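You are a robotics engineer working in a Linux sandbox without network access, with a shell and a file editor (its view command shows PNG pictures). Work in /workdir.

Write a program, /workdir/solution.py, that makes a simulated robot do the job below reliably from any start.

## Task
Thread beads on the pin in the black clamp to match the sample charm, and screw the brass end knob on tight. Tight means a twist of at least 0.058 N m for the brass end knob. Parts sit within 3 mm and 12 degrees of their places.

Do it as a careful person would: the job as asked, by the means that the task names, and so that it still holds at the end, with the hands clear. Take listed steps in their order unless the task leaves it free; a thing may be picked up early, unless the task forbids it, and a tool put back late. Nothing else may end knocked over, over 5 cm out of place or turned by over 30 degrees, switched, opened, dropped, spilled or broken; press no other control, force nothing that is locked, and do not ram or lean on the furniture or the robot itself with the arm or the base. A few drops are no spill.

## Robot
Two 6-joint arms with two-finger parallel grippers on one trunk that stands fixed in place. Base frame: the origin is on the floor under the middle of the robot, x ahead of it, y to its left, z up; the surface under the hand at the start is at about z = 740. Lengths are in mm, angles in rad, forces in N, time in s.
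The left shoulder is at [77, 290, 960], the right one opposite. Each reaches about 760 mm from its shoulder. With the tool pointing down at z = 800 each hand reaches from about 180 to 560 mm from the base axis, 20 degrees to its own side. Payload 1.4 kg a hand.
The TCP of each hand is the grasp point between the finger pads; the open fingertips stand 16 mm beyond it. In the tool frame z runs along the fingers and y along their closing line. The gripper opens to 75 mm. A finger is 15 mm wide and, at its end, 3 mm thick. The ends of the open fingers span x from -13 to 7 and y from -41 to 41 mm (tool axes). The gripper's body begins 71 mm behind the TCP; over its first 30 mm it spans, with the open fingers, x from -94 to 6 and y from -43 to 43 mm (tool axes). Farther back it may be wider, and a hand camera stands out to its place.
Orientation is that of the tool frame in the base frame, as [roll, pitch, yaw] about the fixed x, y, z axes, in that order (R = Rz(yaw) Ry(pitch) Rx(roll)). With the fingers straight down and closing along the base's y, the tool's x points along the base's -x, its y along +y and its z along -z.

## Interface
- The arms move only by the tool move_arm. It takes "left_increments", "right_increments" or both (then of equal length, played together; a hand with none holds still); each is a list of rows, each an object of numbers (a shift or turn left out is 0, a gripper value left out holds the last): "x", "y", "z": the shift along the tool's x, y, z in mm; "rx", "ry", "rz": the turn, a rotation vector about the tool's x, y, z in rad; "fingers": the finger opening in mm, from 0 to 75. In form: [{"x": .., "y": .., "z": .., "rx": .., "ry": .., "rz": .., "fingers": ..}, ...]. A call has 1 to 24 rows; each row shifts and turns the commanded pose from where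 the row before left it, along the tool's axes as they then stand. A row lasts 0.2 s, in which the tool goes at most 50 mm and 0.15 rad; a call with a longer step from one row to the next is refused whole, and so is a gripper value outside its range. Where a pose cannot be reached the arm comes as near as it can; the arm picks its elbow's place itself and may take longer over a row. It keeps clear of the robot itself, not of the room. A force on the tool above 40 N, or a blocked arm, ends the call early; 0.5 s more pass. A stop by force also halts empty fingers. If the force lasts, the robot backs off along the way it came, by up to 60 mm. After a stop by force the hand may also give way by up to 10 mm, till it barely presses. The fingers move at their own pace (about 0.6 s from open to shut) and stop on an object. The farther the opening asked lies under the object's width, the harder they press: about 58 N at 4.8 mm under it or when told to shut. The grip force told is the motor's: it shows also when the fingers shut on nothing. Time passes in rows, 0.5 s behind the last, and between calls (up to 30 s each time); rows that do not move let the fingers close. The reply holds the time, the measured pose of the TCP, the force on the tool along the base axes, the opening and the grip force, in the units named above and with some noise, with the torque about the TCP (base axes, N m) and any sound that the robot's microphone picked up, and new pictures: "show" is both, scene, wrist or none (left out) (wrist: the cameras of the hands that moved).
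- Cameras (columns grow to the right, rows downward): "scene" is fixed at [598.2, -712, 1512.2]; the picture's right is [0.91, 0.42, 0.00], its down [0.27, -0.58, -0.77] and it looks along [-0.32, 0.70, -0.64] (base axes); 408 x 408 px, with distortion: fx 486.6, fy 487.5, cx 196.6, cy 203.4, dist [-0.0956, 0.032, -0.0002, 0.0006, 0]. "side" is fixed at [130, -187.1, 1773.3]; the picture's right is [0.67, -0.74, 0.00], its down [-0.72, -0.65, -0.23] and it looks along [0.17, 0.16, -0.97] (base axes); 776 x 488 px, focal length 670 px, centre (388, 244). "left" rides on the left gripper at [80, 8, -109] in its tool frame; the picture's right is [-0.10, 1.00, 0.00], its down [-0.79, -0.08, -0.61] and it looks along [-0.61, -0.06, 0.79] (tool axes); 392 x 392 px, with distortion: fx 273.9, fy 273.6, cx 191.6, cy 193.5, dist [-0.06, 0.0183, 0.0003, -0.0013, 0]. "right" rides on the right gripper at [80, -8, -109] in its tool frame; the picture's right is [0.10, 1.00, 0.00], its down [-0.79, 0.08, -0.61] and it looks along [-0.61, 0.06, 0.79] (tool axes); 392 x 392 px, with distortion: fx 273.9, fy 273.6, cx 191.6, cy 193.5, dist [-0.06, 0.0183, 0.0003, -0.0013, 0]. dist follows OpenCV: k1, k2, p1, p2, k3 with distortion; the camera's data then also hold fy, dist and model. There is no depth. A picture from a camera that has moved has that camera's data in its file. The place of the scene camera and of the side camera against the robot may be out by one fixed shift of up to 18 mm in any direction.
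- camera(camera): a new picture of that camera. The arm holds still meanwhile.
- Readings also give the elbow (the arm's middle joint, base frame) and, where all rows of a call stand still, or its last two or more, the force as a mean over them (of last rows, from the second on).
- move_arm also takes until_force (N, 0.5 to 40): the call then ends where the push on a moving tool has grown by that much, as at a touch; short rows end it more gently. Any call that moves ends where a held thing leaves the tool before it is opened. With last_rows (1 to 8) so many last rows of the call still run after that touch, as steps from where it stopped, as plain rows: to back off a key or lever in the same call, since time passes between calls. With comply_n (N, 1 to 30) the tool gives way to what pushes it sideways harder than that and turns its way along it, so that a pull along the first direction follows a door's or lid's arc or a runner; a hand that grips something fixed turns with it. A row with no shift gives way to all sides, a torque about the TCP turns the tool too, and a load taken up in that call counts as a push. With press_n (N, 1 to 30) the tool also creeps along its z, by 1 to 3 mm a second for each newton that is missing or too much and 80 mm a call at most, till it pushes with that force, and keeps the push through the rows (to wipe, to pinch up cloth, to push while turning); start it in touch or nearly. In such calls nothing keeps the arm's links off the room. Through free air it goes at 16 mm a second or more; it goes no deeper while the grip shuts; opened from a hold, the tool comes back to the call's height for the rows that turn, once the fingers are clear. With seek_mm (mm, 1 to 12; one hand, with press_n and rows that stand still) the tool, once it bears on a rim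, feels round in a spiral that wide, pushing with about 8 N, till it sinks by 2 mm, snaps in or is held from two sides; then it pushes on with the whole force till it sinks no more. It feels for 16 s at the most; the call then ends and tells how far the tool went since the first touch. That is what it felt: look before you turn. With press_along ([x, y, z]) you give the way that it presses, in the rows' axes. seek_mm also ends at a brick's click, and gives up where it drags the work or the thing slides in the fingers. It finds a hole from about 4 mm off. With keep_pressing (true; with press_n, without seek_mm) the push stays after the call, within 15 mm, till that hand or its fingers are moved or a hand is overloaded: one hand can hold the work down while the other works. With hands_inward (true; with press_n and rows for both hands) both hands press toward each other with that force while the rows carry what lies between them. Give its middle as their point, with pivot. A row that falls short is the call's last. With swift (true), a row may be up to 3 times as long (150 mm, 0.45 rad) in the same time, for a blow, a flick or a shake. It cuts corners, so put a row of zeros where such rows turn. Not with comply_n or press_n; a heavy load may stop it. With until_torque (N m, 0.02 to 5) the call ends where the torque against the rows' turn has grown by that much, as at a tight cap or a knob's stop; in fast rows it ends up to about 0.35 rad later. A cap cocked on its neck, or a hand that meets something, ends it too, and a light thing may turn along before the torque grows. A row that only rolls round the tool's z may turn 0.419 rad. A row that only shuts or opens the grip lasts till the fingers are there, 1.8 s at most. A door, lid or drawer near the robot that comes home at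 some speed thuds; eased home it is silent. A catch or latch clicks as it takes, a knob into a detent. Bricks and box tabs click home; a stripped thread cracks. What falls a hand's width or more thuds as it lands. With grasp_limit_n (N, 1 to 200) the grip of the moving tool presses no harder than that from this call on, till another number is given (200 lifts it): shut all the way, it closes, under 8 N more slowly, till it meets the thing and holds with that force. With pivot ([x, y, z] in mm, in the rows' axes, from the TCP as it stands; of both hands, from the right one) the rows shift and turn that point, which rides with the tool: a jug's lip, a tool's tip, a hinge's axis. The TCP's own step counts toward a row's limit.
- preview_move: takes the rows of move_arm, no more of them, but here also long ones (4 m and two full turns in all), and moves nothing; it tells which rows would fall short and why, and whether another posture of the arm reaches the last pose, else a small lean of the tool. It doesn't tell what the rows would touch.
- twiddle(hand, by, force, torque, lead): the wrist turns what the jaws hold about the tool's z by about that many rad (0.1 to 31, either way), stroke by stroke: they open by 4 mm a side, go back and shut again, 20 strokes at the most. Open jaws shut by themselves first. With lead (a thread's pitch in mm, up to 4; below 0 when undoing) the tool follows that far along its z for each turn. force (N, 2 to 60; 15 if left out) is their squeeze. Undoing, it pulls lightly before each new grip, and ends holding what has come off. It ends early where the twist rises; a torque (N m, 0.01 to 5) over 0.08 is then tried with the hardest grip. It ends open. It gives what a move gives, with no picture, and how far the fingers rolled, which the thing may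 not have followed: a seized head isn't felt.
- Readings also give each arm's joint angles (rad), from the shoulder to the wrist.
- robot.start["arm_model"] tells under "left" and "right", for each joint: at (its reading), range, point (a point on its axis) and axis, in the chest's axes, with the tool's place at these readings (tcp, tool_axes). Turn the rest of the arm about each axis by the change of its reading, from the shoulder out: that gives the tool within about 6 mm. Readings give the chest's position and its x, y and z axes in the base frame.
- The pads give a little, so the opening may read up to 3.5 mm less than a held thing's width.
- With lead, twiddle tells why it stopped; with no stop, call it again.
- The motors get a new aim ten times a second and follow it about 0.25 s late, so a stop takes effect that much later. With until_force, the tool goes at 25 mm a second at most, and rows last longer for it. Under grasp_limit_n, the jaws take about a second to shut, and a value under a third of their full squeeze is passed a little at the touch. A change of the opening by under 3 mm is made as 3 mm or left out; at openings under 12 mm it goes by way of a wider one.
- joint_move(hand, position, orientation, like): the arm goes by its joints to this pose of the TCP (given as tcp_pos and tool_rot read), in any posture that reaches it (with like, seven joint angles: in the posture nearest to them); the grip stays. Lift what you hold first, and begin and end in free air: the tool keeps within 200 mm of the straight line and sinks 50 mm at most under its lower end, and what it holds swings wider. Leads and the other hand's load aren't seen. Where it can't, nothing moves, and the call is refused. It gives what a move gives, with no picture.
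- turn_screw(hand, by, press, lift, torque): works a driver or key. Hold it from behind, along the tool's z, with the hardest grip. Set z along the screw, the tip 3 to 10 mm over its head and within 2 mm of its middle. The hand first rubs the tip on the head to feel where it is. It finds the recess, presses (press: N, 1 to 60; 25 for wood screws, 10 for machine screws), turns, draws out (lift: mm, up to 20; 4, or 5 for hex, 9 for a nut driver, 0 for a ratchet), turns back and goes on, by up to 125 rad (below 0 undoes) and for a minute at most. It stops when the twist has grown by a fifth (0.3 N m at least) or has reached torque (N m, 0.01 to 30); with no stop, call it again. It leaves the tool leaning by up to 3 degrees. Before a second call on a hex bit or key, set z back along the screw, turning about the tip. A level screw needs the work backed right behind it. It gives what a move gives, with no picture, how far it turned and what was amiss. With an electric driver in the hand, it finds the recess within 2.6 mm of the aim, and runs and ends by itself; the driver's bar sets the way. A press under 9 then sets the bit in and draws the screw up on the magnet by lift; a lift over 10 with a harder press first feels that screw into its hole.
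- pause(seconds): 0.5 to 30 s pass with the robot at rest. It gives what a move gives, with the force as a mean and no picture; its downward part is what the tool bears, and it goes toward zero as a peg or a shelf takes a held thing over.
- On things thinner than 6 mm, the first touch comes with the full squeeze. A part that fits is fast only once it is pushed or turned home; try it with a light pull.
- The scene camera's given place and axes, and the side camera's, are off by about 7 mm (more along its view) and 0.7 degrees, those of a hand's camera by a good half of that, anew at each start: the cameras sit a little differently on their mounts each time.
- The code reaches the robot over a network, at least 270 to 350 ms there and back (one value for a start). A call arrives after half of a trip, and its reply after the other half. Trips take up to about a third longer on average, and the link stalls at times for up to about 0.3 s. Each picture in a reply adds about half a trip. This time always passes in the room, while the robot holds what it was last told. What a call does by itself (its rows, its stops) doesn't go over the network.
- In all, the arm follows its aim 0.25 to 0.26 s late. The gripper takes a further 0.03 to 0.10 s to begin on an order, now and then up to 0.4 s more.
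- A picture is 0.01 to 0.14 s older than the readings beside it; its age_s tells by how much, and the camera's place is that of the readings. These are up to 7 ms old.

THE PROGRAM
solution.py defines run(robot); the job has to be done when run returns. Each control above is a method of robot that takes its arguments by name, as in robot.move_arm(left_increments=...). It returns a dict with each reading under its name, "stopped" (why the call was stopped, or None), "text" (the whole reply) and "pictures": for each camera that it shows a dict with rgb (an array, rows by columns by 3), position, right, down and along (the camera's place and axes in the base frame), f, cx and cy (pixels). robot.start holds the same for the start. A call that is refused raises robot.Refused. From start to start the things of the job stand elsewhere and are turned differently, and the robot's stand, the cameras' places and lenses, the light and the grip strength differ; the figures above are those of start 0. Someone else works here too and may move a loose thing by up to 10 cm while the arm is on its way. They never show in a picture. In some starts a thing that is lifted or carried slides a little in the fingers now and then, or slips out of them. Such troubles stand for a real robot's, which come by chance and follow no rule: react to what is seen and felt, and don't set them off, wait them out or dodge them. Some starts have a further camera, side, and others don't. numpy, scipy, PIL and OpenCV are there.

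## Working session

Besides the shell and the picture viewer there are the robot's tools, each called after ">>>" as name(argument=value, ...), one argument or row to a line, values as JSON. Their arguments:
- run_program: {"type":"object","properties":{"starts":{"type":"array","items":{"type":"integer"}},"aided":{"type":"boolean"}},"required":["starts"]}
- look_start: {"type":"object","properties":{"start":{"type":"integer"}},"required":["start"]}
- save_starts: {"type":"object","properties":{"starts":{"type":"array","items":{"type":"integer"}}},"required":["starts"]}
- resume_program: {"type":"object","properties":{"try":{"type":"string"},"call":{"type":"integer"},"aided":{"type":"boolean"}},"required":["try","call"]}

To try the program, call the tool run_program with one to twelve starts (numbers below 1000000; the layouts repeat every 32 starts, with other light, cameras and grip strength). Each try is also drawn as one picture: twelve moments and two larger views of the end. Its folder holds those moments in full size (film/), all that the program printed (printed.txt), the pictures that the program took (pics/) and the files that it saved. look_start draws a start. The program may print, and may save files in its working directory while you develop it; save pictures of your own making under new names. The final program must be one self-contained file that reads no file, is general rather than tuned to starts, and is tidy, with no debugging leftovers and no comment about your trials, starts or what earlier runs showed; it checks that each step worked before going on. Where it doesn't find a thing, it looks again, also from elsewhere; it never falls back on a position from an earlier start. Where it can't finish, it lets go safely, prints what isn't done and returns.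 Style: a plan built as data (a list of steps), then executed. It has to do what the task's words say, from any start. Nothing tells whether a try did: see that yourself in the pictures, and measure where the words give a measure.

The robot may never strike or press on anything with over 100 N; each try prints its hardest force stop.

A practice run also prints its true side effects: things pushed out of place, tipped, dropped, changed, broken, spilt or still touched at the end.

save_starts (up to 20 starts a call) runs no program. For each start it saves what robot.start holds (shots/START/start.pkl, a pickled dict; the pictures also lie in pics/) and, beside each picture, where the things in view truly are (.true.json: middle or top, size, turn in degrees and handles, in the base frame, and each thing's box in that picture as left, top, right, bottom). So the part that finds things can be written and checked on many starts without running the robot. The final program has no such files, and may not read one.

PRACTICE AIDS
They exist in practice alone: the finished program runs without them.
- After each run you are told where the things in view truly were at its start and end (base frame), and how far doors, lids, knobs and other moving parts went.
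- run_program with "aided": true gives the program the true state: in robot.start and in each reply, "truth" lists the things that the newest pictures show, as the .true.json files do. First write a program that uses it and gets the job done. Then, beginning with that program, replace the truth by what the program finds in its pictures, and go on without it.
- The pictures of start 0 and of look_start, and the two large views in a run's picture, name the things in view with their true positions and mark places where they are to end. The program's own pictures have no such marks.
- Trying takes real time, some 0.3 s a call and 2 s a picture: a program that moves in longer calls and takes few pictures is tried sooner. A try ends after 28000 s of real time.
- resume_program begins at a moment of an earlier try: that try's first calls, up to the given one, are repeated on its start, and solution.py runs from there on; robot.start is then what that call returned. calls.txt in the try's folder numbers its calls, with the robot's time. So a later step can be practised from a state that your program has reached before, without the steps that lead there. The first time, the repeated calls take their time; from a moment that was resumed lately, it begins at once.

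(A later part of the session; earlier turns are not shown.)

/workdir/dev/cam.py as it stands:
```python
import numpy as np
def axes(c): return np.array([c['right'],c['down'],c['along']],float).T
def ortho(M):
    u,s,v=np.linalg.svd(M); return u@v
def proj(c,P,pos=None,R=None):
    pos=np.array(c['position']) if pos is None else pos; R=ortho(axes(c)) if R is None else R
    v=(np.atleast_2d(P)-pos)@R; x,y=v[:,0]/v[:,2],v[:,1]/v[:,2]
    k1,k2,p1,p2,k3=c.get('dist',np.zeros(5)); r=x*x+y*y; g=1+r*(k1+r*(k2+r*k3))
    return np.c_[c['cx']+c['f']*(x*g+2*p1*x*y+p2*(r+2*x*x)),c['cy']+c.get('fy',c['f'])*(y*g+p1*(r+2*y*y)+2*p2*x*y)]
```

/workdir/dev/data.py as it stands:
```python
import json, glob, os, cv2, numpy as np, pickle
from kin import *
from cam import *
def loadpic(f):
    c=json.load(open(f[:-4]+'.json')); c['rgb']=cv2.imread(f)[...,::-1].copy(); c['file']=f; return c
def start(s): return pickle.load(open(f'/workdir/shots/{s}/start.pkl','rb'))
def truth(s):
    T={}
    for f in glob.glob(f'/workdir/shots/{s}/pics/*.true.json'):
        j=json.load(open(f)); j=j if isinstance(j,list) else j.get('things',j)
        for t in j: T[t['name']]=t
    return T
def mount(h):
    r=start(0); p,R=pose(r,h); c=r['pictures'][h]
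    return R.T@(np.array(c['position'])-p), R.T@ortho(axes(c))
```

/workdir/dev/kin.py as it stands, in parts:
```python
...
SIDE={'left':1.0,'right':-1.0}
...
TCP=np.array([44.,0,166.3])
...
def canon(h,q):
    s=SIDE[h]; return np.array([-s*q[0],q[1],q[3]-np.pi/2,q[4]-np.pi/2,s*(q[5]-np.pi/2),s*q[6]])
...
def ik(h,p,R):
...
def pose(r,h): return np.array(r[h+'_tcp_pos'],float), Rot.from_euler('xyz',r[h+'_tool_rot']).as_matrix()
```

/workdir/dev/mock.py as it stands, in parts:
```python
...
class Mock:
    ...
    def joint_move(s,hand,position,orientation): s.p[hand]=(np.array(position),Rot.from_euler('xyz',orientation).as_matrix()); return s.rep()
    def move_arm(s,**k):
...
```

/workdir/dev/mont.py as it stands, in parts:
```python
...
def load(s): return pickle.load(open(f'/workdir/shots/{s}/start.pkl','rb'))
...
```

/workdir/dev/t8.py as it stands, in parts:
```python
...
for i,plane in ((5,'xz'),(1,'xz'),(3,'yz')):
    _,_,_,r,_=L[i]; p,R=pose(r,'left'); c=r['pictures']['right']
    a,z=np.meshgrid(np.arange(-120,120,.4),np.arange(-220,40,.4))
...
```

View /workdir/dev/m.png

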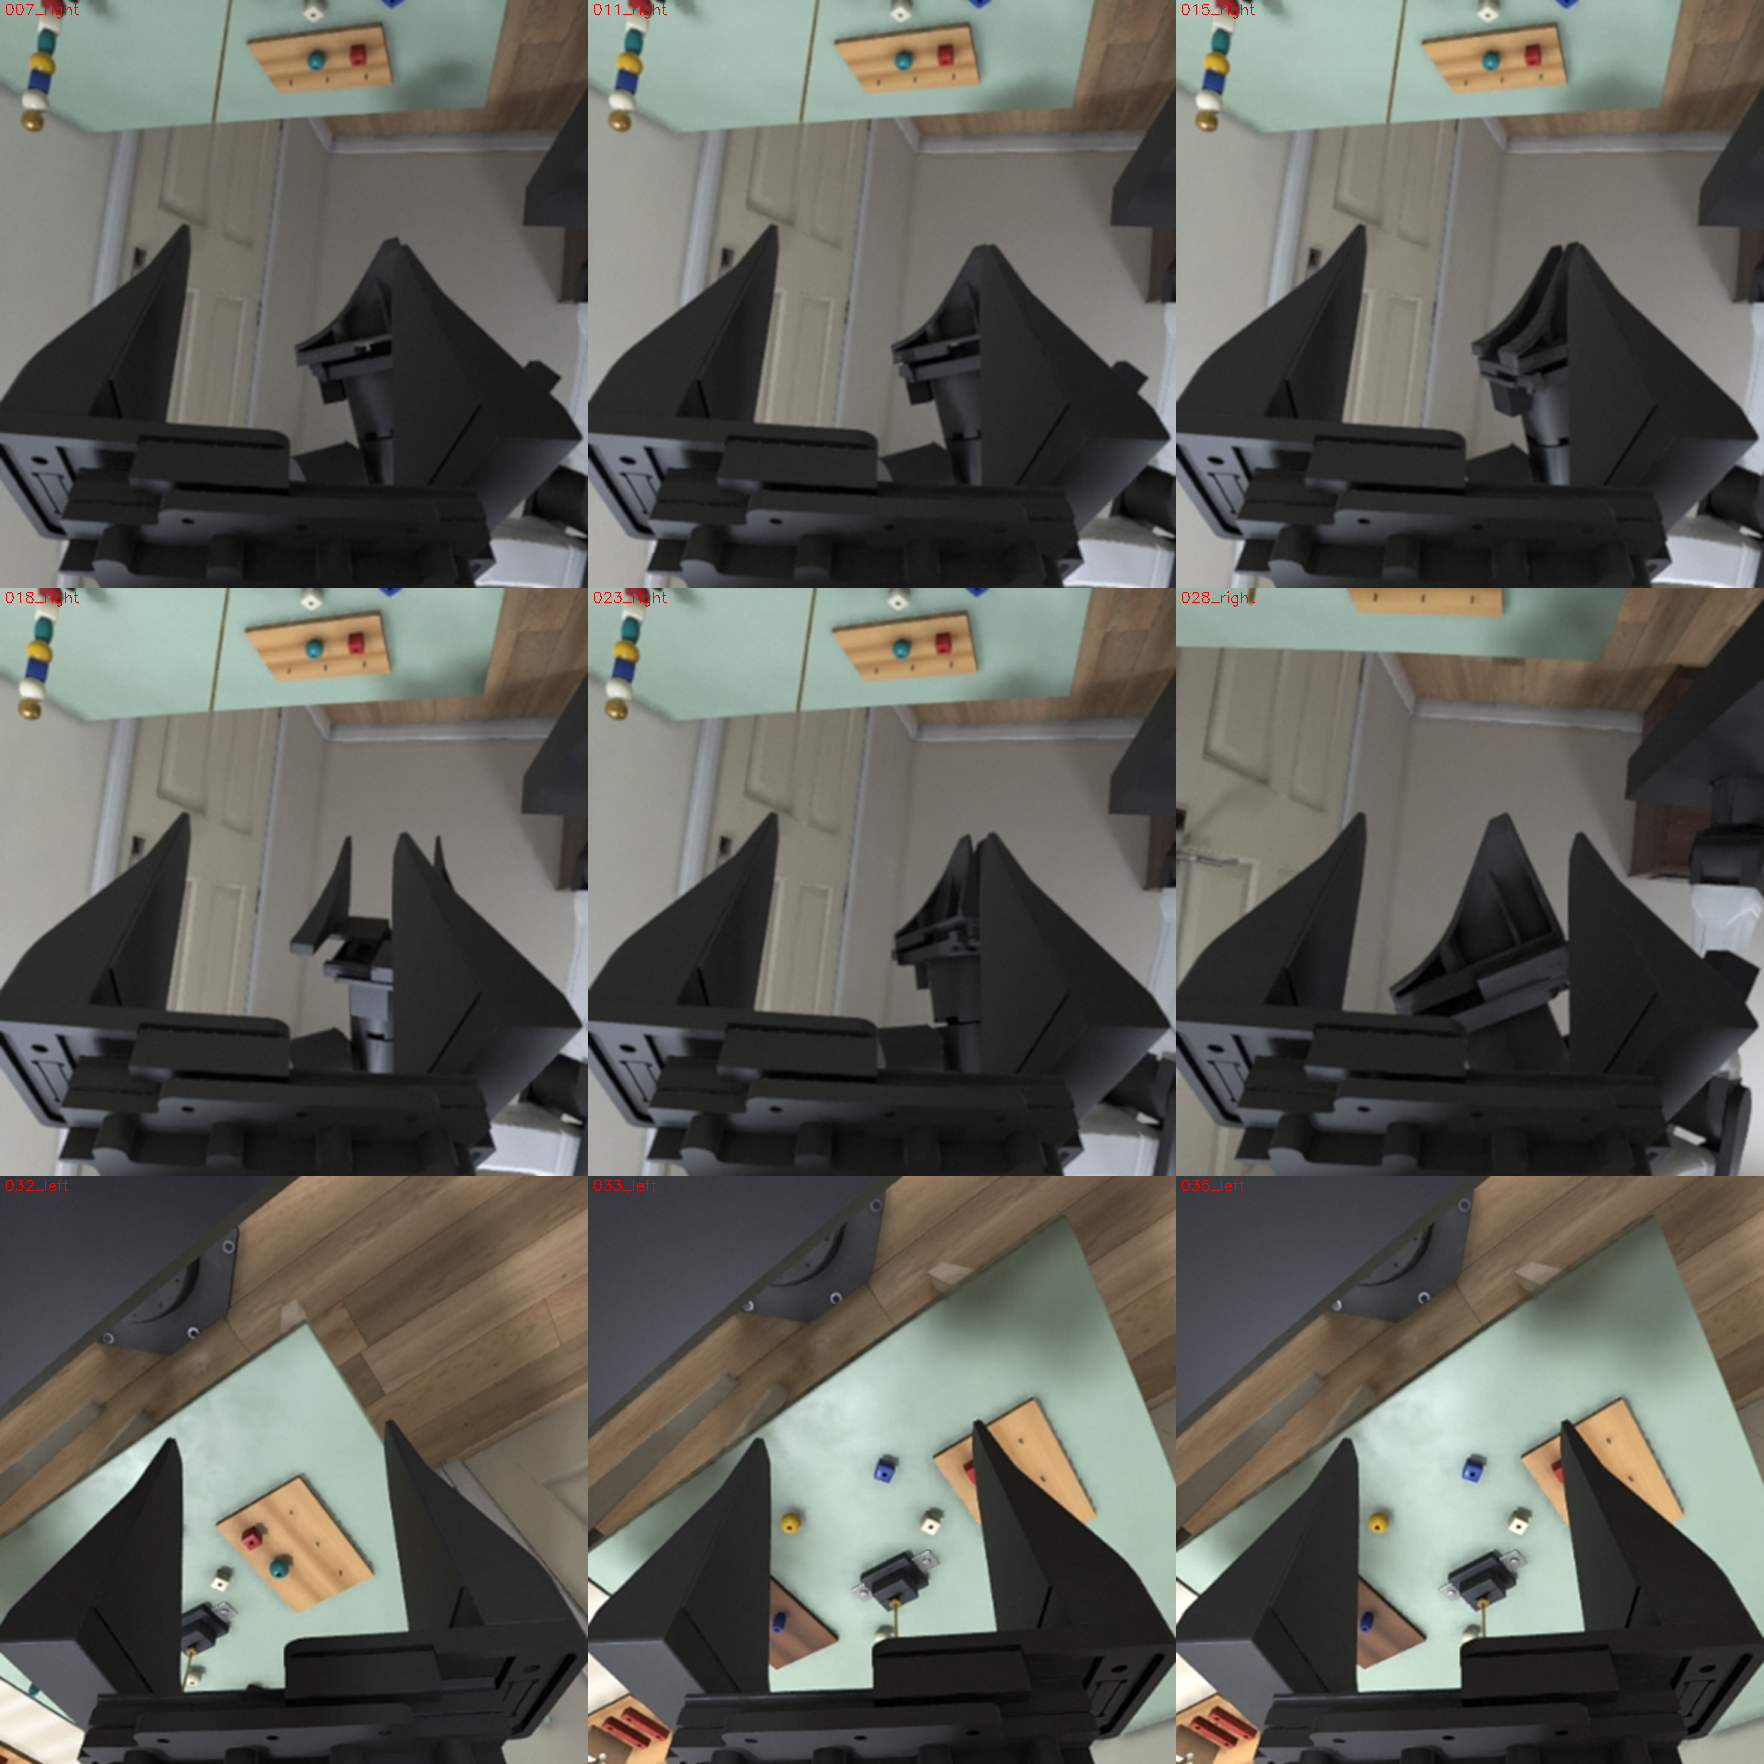

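```bash
cd /workdir/dev; sed -i "s/_,_,_,r,_=L\[i\]; p,R=pose(r,'left')/_,_,_,r,r0=L[i]; p,R=pose(r0,'left')/" t8.py; python t8.py
```

```text
[197.9, 282.0, 1092.6]
[array([149., 100., 850.]), array([157., 130., 890.]), array([161., 145., 910.])]
[array([147., 283., 850.]), array([155., 283., 890.]), array([159., 283., 910.])]
[194.2, 141.5, 1091.5]
[array([148., -51., 850.]), array([156., -19., 890.]), array([159.,  -3., 910.])]
[array([150., 149., 850.]), array([157., 148., 890.]), array([161., 147., 910.])]
```

View /workdir/dev/m.png

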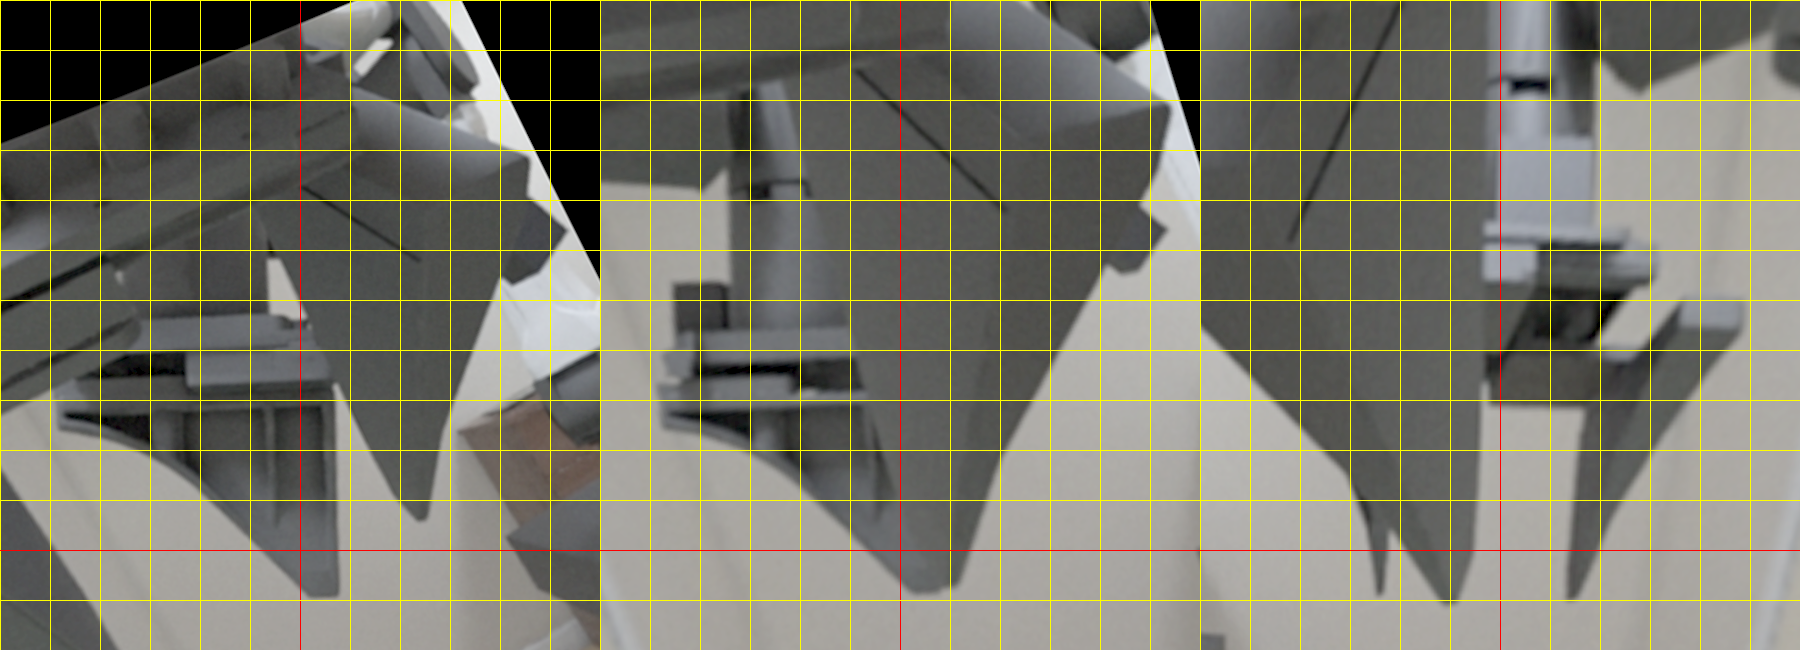

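```bash
cd /workdir/dev; python - <<'E'
from data import *
need=['red round bead','cream cube bead','teal barrel bead','yellow round bead','blue cube bead','cream round bead','brass end knob']
rows=[]
for s in range(32):
    T=truth(s)
    for n in need:
        if n not in T: print(s,'missing',n); continue
        c=T[n]['centre']
        if c[0]<235: rows.append((c[0],s,n,c))
        if T[n]['tilt']>3: print('tilt',s,n,c,T[n]['tilt'],T[n]['yaw'],T[n]['foot_top_z'])
    P=[(n,np.array(t['centre'][:2])) for n,t in T.items() if n.endswith('bead') or 'knob' in n or n in('charm pin','sample charm')]
    for n in need:
        if n in T:
            d=sorted((np.linalg.norm(np.array(T[n]['centre'][:2])-p).round(),m) for m,p in P if m!=n)[0]
            if d[0]<45 or (d[0]<62 and 'charm' in d[1]): print('   near',s,n,d)
for r in sorted(rows): print(r)
E
python - <<'E'
import sys; sys.path.insert(0,'/workdir/dev')
from data import *
out=[]
for s,cam in ((0,'scene'),(1,'scene'),(7,'scene'),(12,'scene')):
    c=start(s)['pictures'][cam]; im=cv2.resize(c['rgb'],None,fx=2,fy=2,interpolation=cv2.INTER_CUBIC); im=(255*(im/255)**0.6).astype(np.uint8)
    for x,z,col in ((150,850,(255,0,0)),(150,890,(0,255,0)),(150,930,(0,0,255))):
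        px=proj(c,[[x,y,z] for y in range(-400,401,50)])*2+.5
        for p in px: cv2.circle(im,tuple(int(v) for v in p),2,col,-1)
    out.append(im[:816,:816])
cv2.imwrite('/workdir/dev/m.png',np.vstack([np.hstack(out[:2]),np.hstack(out[2:])])[...,::-1])
E
```

```text
tilt 5 brass end knob [429.0, -98.0, 748.0] 97 10.0 [735.0, 761.0]
   near 9 teal barrel bead (np.float64(40.0), 'cream round bead')
   near 9 cream round bead (np.float64(40.0), 'teal barrel bead')
tilt 11 yellow round bead [384.0, 18.0, 750.0] 106 -49.0 [733.0, 766.0]
   near 11 yellow round bead (np.float64(61.0), 'charm pin')
   near 14 cream round bead (np.float64(31.0), 'blue barrel bead')
tilt 15 red round bead [356.0, 24.0, 750.0] 106 -34.0 [733.0, 766.0]
tilt 16 red round bead [626.0, -125.0, 750.0] 74 24.0 [733.0, 766.0]
   near 17 cream round bead (np.float64(59.0), 'charm pin')
tilt 18 brass end knob [491.0, -125.0, 749.0] 135 -21.0 [735.0, 762.0]
   near 18 teal barrel bead (np.float64(42.0), 'yellow round bead')
   near 18 yellow round bead (np.float64(42.0), 'teal barrel bead')
   near 18 brass end knob (np.float64(51.0), 'charm pin')
tilt 21 red round bead [303.0, -180.0, 750.0] 43 72.0 [733.0, 766.0]
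tilt 23 red round bead [430.0, 107.0, 750.0] 41 140.0 [735.0, 766.0]
   near 23 red round bead (np.float64(37.0), 'charm pin')
tilt 25 teal barrel bead [372.0, -103.0, 747.0] 84 -72.0 [736.0, 758.0]
tilt 26 brass end knob [602.0, -85.0, 748.0] 93 110.0 [737.0, 759.0]
tilt 31 yellow round bead [397.0, 133.0, 750.0] 74 -115.0 [733.0, 766.0]
   near 31 teal barrel bead (np.float64(37.0), 'blue barrel bead')
(180.0, 0, 'cream round bead', [180.0, -127.0, 749.0])
(183.0, 24, 'cream round bead', [183.0, 98.0, 749.0])
(204.0, 24, 'blue cube bead', [204.0, 183.0, 748.0])
(217.0, 0, 'red round bead', [217.0, 83.0, 749.0])
(228.0, 2, 'teal barrel bead', [228.0, -73.0, 751.0])
(229.0, 22, 'blue cube bead', [229.0, 141.0, 748.0])
(232.0, 6, 'cream round bead', [232.0, -107.0, 749.0])
```

View /workdir/dev/m.png

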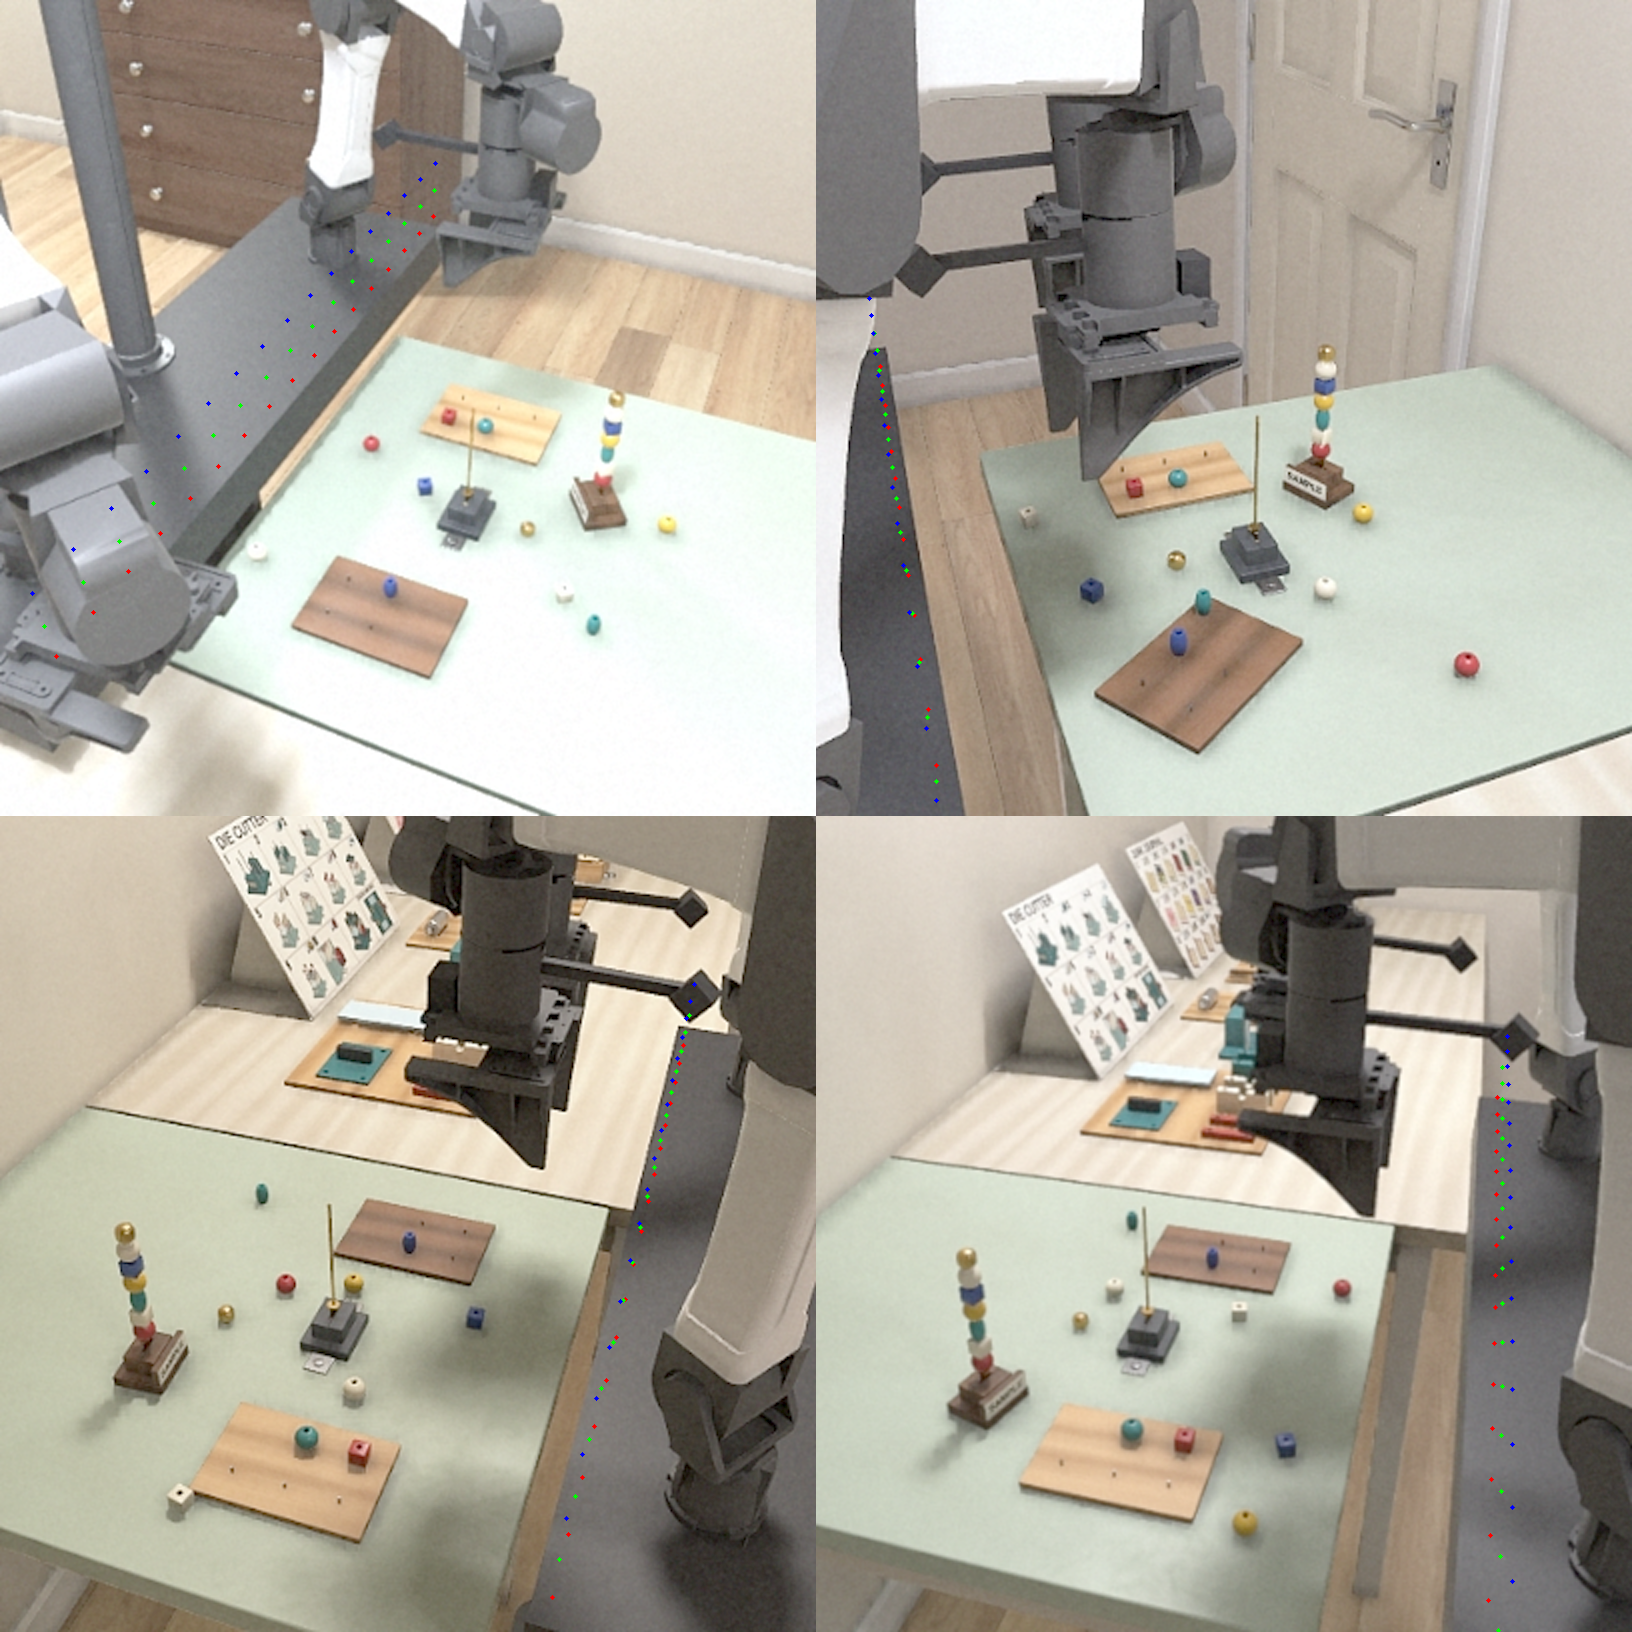

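```bash
cd /workdir/dev; cat > t9.py <<'E'
from data import *
np.set_printoptions(precision=3,suppress=True)
for f,h in (('009_start0','left'),('008_start0','left')):
    L=pickle.load(open(f'../runs/{f}/log.pkl','rb')); P=[];E=[];D=[]
    for l in L:
        r=l[3]
        if h in r.get('pictures',{}) and h+'_tcp_pos' in r:
            p,R=pose(r,h); c=r['pictures'][h]; P.append(R.T@(np.array(c['position'])-p)); E.append(Rot.from_matrix(R.T@ortho(axes(c))).as_euler('ZYX',degrees=True))
            D.append(np.degrees(ik(h,p,R)-canon(h,r[h+'_joint angles'])))
    print(np.mean(P,0),np.std(P,0),np.mean(E,0),np.std(E,0),np.mean(D,0),np.std(D,0))
out=[]
for s in (0,1,3,5):
    row=[]
    for h in SIDE:
        ims=np.array([loadpic(f)['rgb'] for f in sorted(glob.glob(f'../runs/011_start{s}/pics/*_{h}.png'))[:10]])
        m=np.sort(ims[...,1],0)[-2]
        row.append(cv2.resize(m[135:200,90:300],None,fx=4,fy=4,interpolation=cv2.INTER_CUBIC))
    out.append(np.hstack(row))
cv2.imwrite('m.png',np.vstack(out))
E
python t9.py
```

```text
[  79.95     7.698 -108.942] [0.215 0.217 0.129] [ 95.566   0.002 -37.679] [0.034 0.062 0.041] [ 0.    -0.012  0.026 -0.011 -0.005  0.006] [0.045 0.062 0.091 0.079 0.044 0.049]
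[  80.021    7.642 -109.006] [0.228 0.156 0.136] [ 95.565   0.017 -37.684] [0.028 0.059 0.038] [ 0.004  0.002 -0.002  0.009 -0.007  0.001] [0.041 0.06  0.091 0.07  0.05  0.042]
```

View /workdir/dev/m.png

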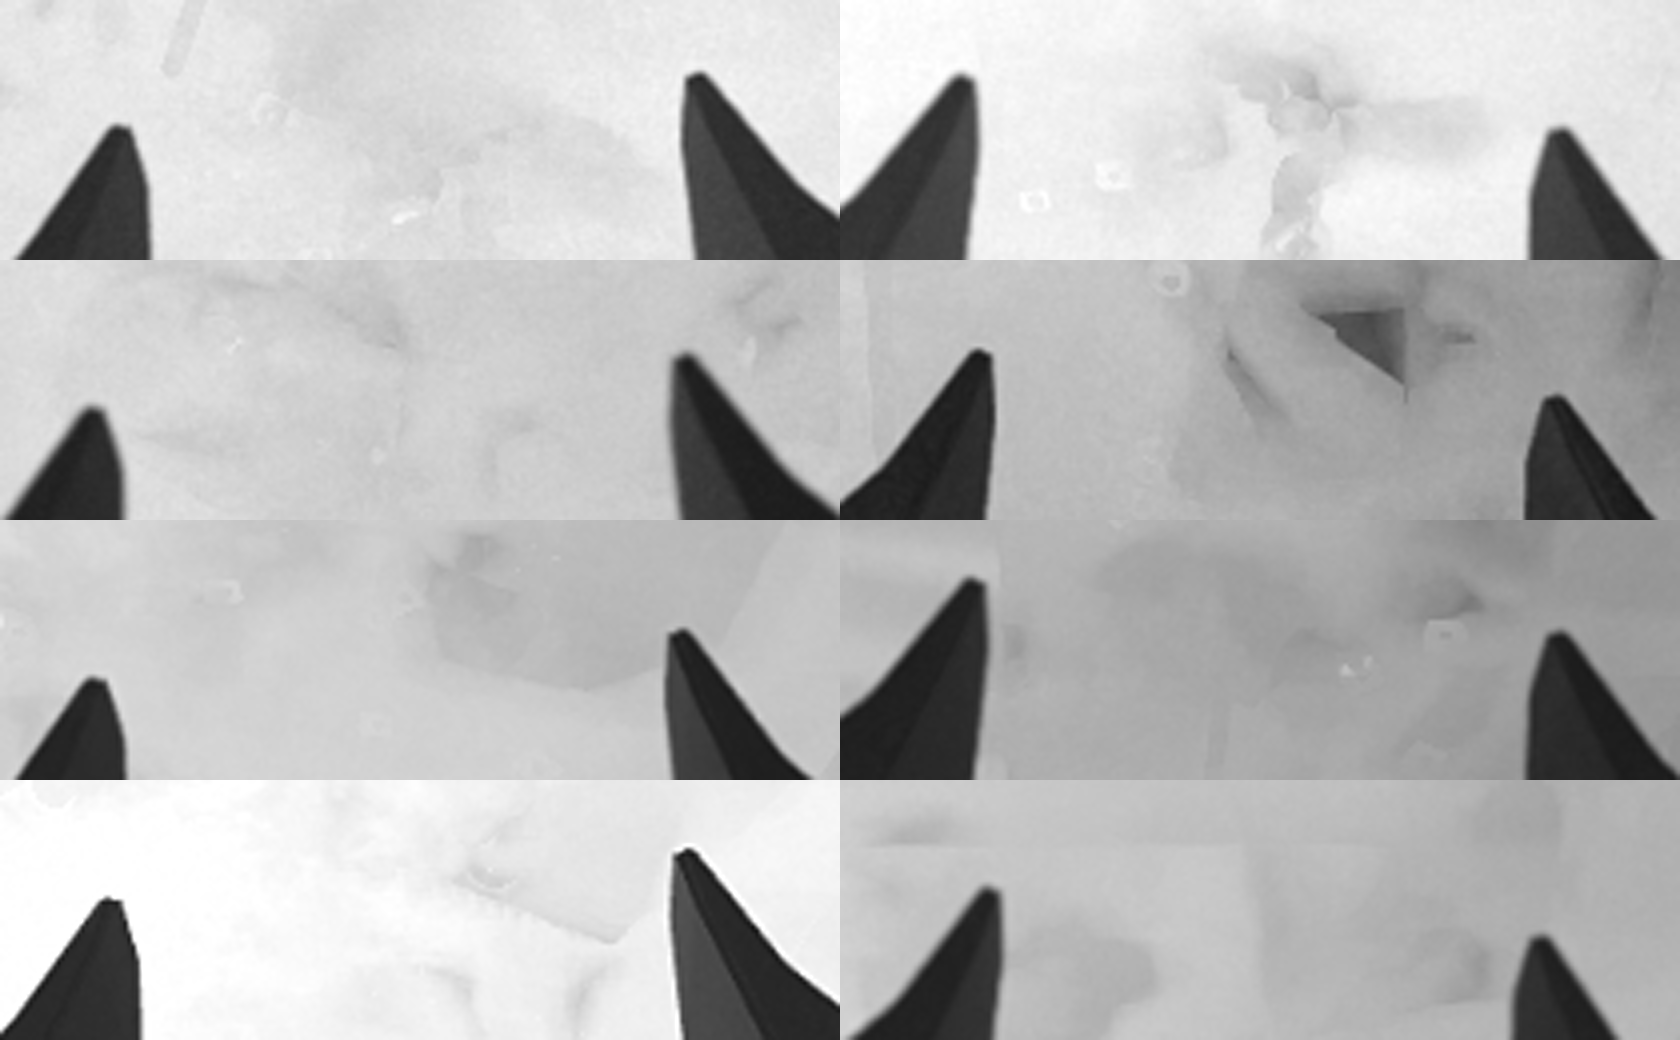

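```bash
mkdir -p /workdir/src; cd /workdir/src; cat > a_head.py <<'E'
"""Thread beads on the clamped pin to match the sample charm and screw the end knob on tight.

Lengths are in mm, angles in rad, forces in N. Poses are true poses in the base frame:
each arm's readings are corrected by errors that it learns from its own camera.
"""
import itertools
from dataclasses import dataclass, field
from functools import cached_property, lru_cache

import cv2
import numpy as np
from scipy.ndimage import map_coordinates
from scipy.optimize import least_squares
from scipy.spatial import ConvexHull
from scipy.spatial.transform import Rotation

deg = np.radians
UP = np.array([0.0, 0.0, 1.0])


class Trouble(Exception):
    """A step could not be done, or its check failed."""


E
cat > b_geom.py <<'E'
# ---------------------------------------------------------------- the things of the job

TABLE = 740.0
BOARD = TABLE + 8           # top of a bead board
COLLAR = TABLE + 43         # where the first bead rests on the pin
PIN_TIP = TABLE + 160
SAMPLE_TOP = TABLE + 171
WORK_AREA = np.array([[130.0, -420.0], [740.0, 420.0]])


def ball(radius, low, high):
    heights = np.linspace(low, high, 25)
    return np.column_stack([np.sqrt(radius ** 2 - heights ** 2), heights])


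@dataclass(frozen=True, eq=False)
class Shape:
    name: str
    width: float
    below: float                # from the middle down to the foot
    above: float
    profile: np.ndarray = None  # radius and height of a turned shape; None for the cube

    def reach(self, normals, axes):
        """How far the shape, turned by axes, reaches from its middle along unit normals."""
        local = normals @ axes
        if self.profile is None:
            return (self.below - 0.8) * np.abs(local).sum(-1) + 0.8
        across = np.hypot(local[..., 0], local[..., 1])
        return (np.stack([across, local[..., 2]], -1) @ self.profile.T).max(-1)

    def corners(self):
        """Points whose hull is the upright shape."""
        if self.profile is None:
            return (self.below - 0.3) * np.array(list(itertools.product((-1, 1), repeat=3)))
        return np.array([(r * np.cos(a), r * np.sin(a), z)
                         for r, z in self.profile[::3] for a in deg(np.arange(0, 360, 20))])


ROUND = Shape("round", 22, 9.5, 9.5, ball(11, -9.5, 9.5))
CUBE = Shape("cube", 16, 8, 8)
BARREL = Shape("barrel", 15, 11, 11, ball(13.5, -11, 11) * [7.5 / 13.5, 1])
KNOB = Shape("knob", 17, 8, 8.5, ball(8.5, -8, 8.5))
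BEAD_SHAPES = (ROUND, CUBE, BARREL)


# ---------------------------------------------------------------- the arms' geometry

SIDES = {"left": 1.0, "right": -1.0}
LINKS = (((0, 0, 0), 2), ((20, 0, 0), 1), ((0, 0, 264), 1), ((245, 0, 60), 1),
         ((0, 0, -74), 0), ((0, 0, 0), 2))     # offset to each joint, and its axis
WRIST_TO_TCP = np.array([44.0, 0.0, 166.3])
FINGERS_DOWN = np.diag([-1.0, 1.0, -1.0])
LOWEST = np.array([-2.583, -1.536, -1.03, -3.107, -1.536, -2.059])
HIGHEST = np.array([2.583, 2.059, 1.483, -0.035, 1.536, 2.059])
BEAM_FRONT, BEAM_TOP = 160.0, 852.0             # the platform that carries the arms


def unit(vectors):
    return vectors / np.linalg.norm(vectors, axis=-1, keepdims=True)


def wrap(angle, period=2 * np.pi):
    return (angle + period / 2) % period - period / 2


def turn(axis, angle):
    """Rotation matrices about the x, y or z axis (0, 1, 2)."""
    matrix = np.zeros(np.shape(angle) + (3, 3))
    i, j = (axis + 1) % 3, (axis + 2) % 3
    matrix[..., axis, axis] = 1
    matrix[..., i, i] = matrix[..., j, j] = np.cos(angle)
    matrix[..., j, i] = np.sin(angle)
    matrix[..., i, j] = -np.sin(angle)
    return matrix


def aim(yaw, pitch):
    """Tool axes with a level closing line, the fingers leaning by pitch toward yaw."""
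    return turn(2, yaw) @ turn(1, -np.asarray(pitch)) @ FINGERS_DOWN


def shoulder(side):
    return np.array([60.0, 300.0 * side, 960.0])


def chain(side, joints):
    """The places of the six joints, and the TCP's place and axes."""
    place, axes, places = shoulder(side), np.eye(3), []
    for (offset, axis), angle in zip(LINKS, np.moveaxis(joints, -1, 0)):
        place = place + axes @ np.array(offset, float)
        axes = axes @ turn(axis, angle)
        places.append(place)
    axes = axes @ FINGERS_DOWN
    return places, place + axes @ WRIST_TO_TCP, axes


def forward(side, joints):
    return chain(side, joints)[1:]


def inverse(side, place, axes):
    """Joint angles for TCP poses; NaN where a pose is too far."""
    wrist = place - axes @ WRIST_TO_TCP - shoulder(side)
    swing = np.arctan2(wrist[..., 1], wrist[..., 0])
    rest = turn(2, -swing) @ axes @ FINGERS_DOWN
    nod = np.arctan2(rest[..., 0, 2], rest[..., 2, 2])
    out = np.hypot(wrist[..., 0], wrist[..., 1]) - 20 + 74 * np.sin(nod)
    up = wrist[..., 2] + 74 * np.cos(nod)
    upper, lower = 264.0, np.hypot(245, 60)
    cosine = (out ** 2 + up ** 2 - upper ** 2 - lower ** 2) / (2 * upper * lower)
    bend = np.arccos(np.where(np.abs(cosine) <= 1, cosine, np.nan))
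    lean = np.arctan2(out, up) - np.arctan2(lower * np.sin(bend), upper + lower * np.cos(bend))
    elbow = bend - np.arctan2(245, 60)
    return np.stack([swing, lean, elbow, nod - lean - elbow,
                     -np.arcsin(np.clip(rest[..., 1, 2], -1, 1)),
                     np.arctan2(rest[..., 1, 0], rest[..., 1, 1])], -1)


def joint_room(joints):
    """The least angle left to a joint's limit; below zero where out of reach."""
    return np.nan_to_num(np.minimum(joints - LOWEST, HIGHEST - joints).min(-1), nan=-1.0)


def box(xs, ys, zs):
    return np.array(list(itertools.product(xs, ys, zs)), float)


@lru_cache(None)
def hand_pieces(opening):
    """The hand as convex pieces, each given by its corners in tool axes; the fingers first."""
    tip = [(7, 3, 16), (-6, 3, 16), (7, 14, -30), (-55, 20, -30)]
    root = [(7, 14, -30), (-55, 20, -30), (7, 33, -60), (-96, 33, -50), (7, 33, -71), (-96, 33, -71)]
    fingers = [np.array([(x, side * (opening / 2 + y), z) for x, thick, z in piece for y in (0, thick)])
               for piece in (tip, root) for side in (-1, 1)]
    return fingers + [box((-94, 7), (-45, 45), (-101, -58)),       # rails
                      box((-96, -10), (-34, 34), (-150, -101)),    # motor
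                      box((-120, 10), (-60, 60), (-215, -150)),    # wrist
                      box((-10, 102), (-22, 22), (-140, -102))]    # camera on its stick


E
cat > c_arm.py <<'E'
# ---------------------------------------------------------------- moving an arm

FRICTION = deg([0.33, 1.05, 1.05, 0.8, 0.8, 0.75])   # by this much a moving joint trails its aim
JERK = deg([0.08, 0.2, 0.5, 0.2, 0.2, 0.2])          # scatter of a joint's smallest steps
PLAY = deg([0.14, 0.05, 0.04, 0.03, 0.15, 0.10])     # slack between motor and link
WIDE = 75.0


class Arm:
    """One arm, driven in joint space, with its friction fed forward."""

    def __init__(self, robot, name):
        self.robot, self.name, self.side = robot, name, SIDES[name]
        self.errors = np.zeros(15)   # joint offsets, base shift, camera turn, camera shift
        self.table_tint = None
        self.opening = WIDE
        self.play = np.zeros(6)
        self.joints = self.command = self.read_joints(robot.start)
        self.reply = robot.start
        self.camera_place = np.array([80.0, 7.7 * self.side, -109.0])
        self.camera_axes = turn(2, deg(90 + 5.57 * self.side)) @ turn(0, deg(-37.68))

    def read_joints(self, reply):
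        axes = Rotation.from_euler("xyz", reply[f"{self.name}_tool_rot"]).as_matrix()
        return inverse(self.side, np.array(reply[f"{self.name}_tcp_pos"], float), axes)

    def reading(self, key):
        return self.reply[f"{self.name}_{key}"]

    def pose(self, joints=None):
        """The true TCP pose at these joint readings, or now."""
        joints = self.joints + self.play if joints is None else joints
        place, axes = forward(self.side, joints + self.errors[:6])
        return place + self.errors[6:9], axes

    def point(self, held, joints=None):
        """Where a point given in tool axes truly is."""
        place, axes = self.pose(joints)
        return place + axes @ held

    def solve(self, point, axes, held=np.zeros(3)):
        """Joint readings that bring the tool point held to point."""
        return inverse(self.side, point - axes @ held - self.errors[6:9], axes) - self.errors[:6]

    def mount(self):
        """The camera's true place and axes in the tool frame."""
        twist = Rotation.from_rotvec(self.errors[9:12]).as_matrix()
        return self.camera_place + self.errors[12:], self.camera_axes @ twist

    def camera(self, joints=None):
        place, axes = self.pose(joints)
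        offset, twist = self.mount()
        return place + axes @ offset, axes @ twist

    def take(self, reply, via=None):
        """Note a reply's readings; via is a waypoint passed shortly before the end."""
        joints = self.read_joints(reply)
        for before, after in itertools.pairwise([self.joints, joints] if via is None else [self.joints, via, joints]):
            moved = np.sign(after - before) * np.maximum(np.abs(after - before) - deg(0.1), 0)
            self.play = np.clip(self.play - moved, -PLAY, PLAY)
        self.joints, self.reply = joints, reply

    def jump(self, joints):
        """Go by the robot's own joint move, which also tells us its aim anew."""
        place, axes = forward(self.side, joints)
        self.take(self.robot.joint_move(hand=self.name, position=place.tolist(),
                                        orientation=Rotation.from_matrix(axes).as_euler("xyz").tolist()))
        self.command = np.array(joints)

    def rows(self, waypoints, step):
        """The rows that lead the aim through joint waypoints, at most step mm each."""
        rows = []
        for goal in waypoints:
            goal = np.clip(goal, LOWEST + 0.005, HIGHEST - 0.005)
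            places, axes = forward(self.side, np.linspace(self.command, goal, 9))
            far = np.linalg.norm(np.diff(places, axis=0), axis=1).max() / step
            turned = Rotation.from_matrix(axes[:-1].swapaxes(1, 2) @ axes[1:]).magnitude().max() / 0.13
            count = max(1, int(np.ceil(8 * max(far, turned))))
            places, axes = forward(self.side, np.linspace(self.command, goal, count + 1))
            for i in range(count):
                shift = (places[i + 1] - places[i]) @ axes[i]
                twist = Rotation.from_matrix(axes[i].T @ axes[i + 1]).as_rotvec()
                rows.append(dict(zip(("x", "y", "z", "rx", "ry", "rz"), [*shift.tolist(), *twist.tolist()])))
            self.command = goal
        return rows

    def send(self, rows, via=None, **options):
        for first in range(0, len(rows), 24):
            reply = self.robot.move_arm(**{f"{self.name}_increments": rows[first:first + 24]}, **options)
            if reply["stopped"] or first + 24 >= len(rows):
                self.take(reply, via)
            if reply["stopped"]:
                self.jump(self.joints)
                raise Trouble(f"the {self.name} arm was stopped: {reply['stopped']}")
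        if np.abs(self.command - self.joints).max() > deg(7):
            self.jump(self.joints)
            raise Trouble(f"the {self.name} arm did not get where it was sent")

    def follow(self, path, step=35.0, bias=0.0, lead=FRICTION, **options):
        """Run along joint waypoints, each joint led by its friction while it moves."""
        path = np.vstack([self.joints, path])
        aims = []
        for start, goal in itertools.pairwise(path):
            ahead = lead * np.clip((goal - start) / deg(0.25), -1, 1) + bias
            aims.append(goal + ahead)
        rows = self.rows(aims, step) + [{}, {}]
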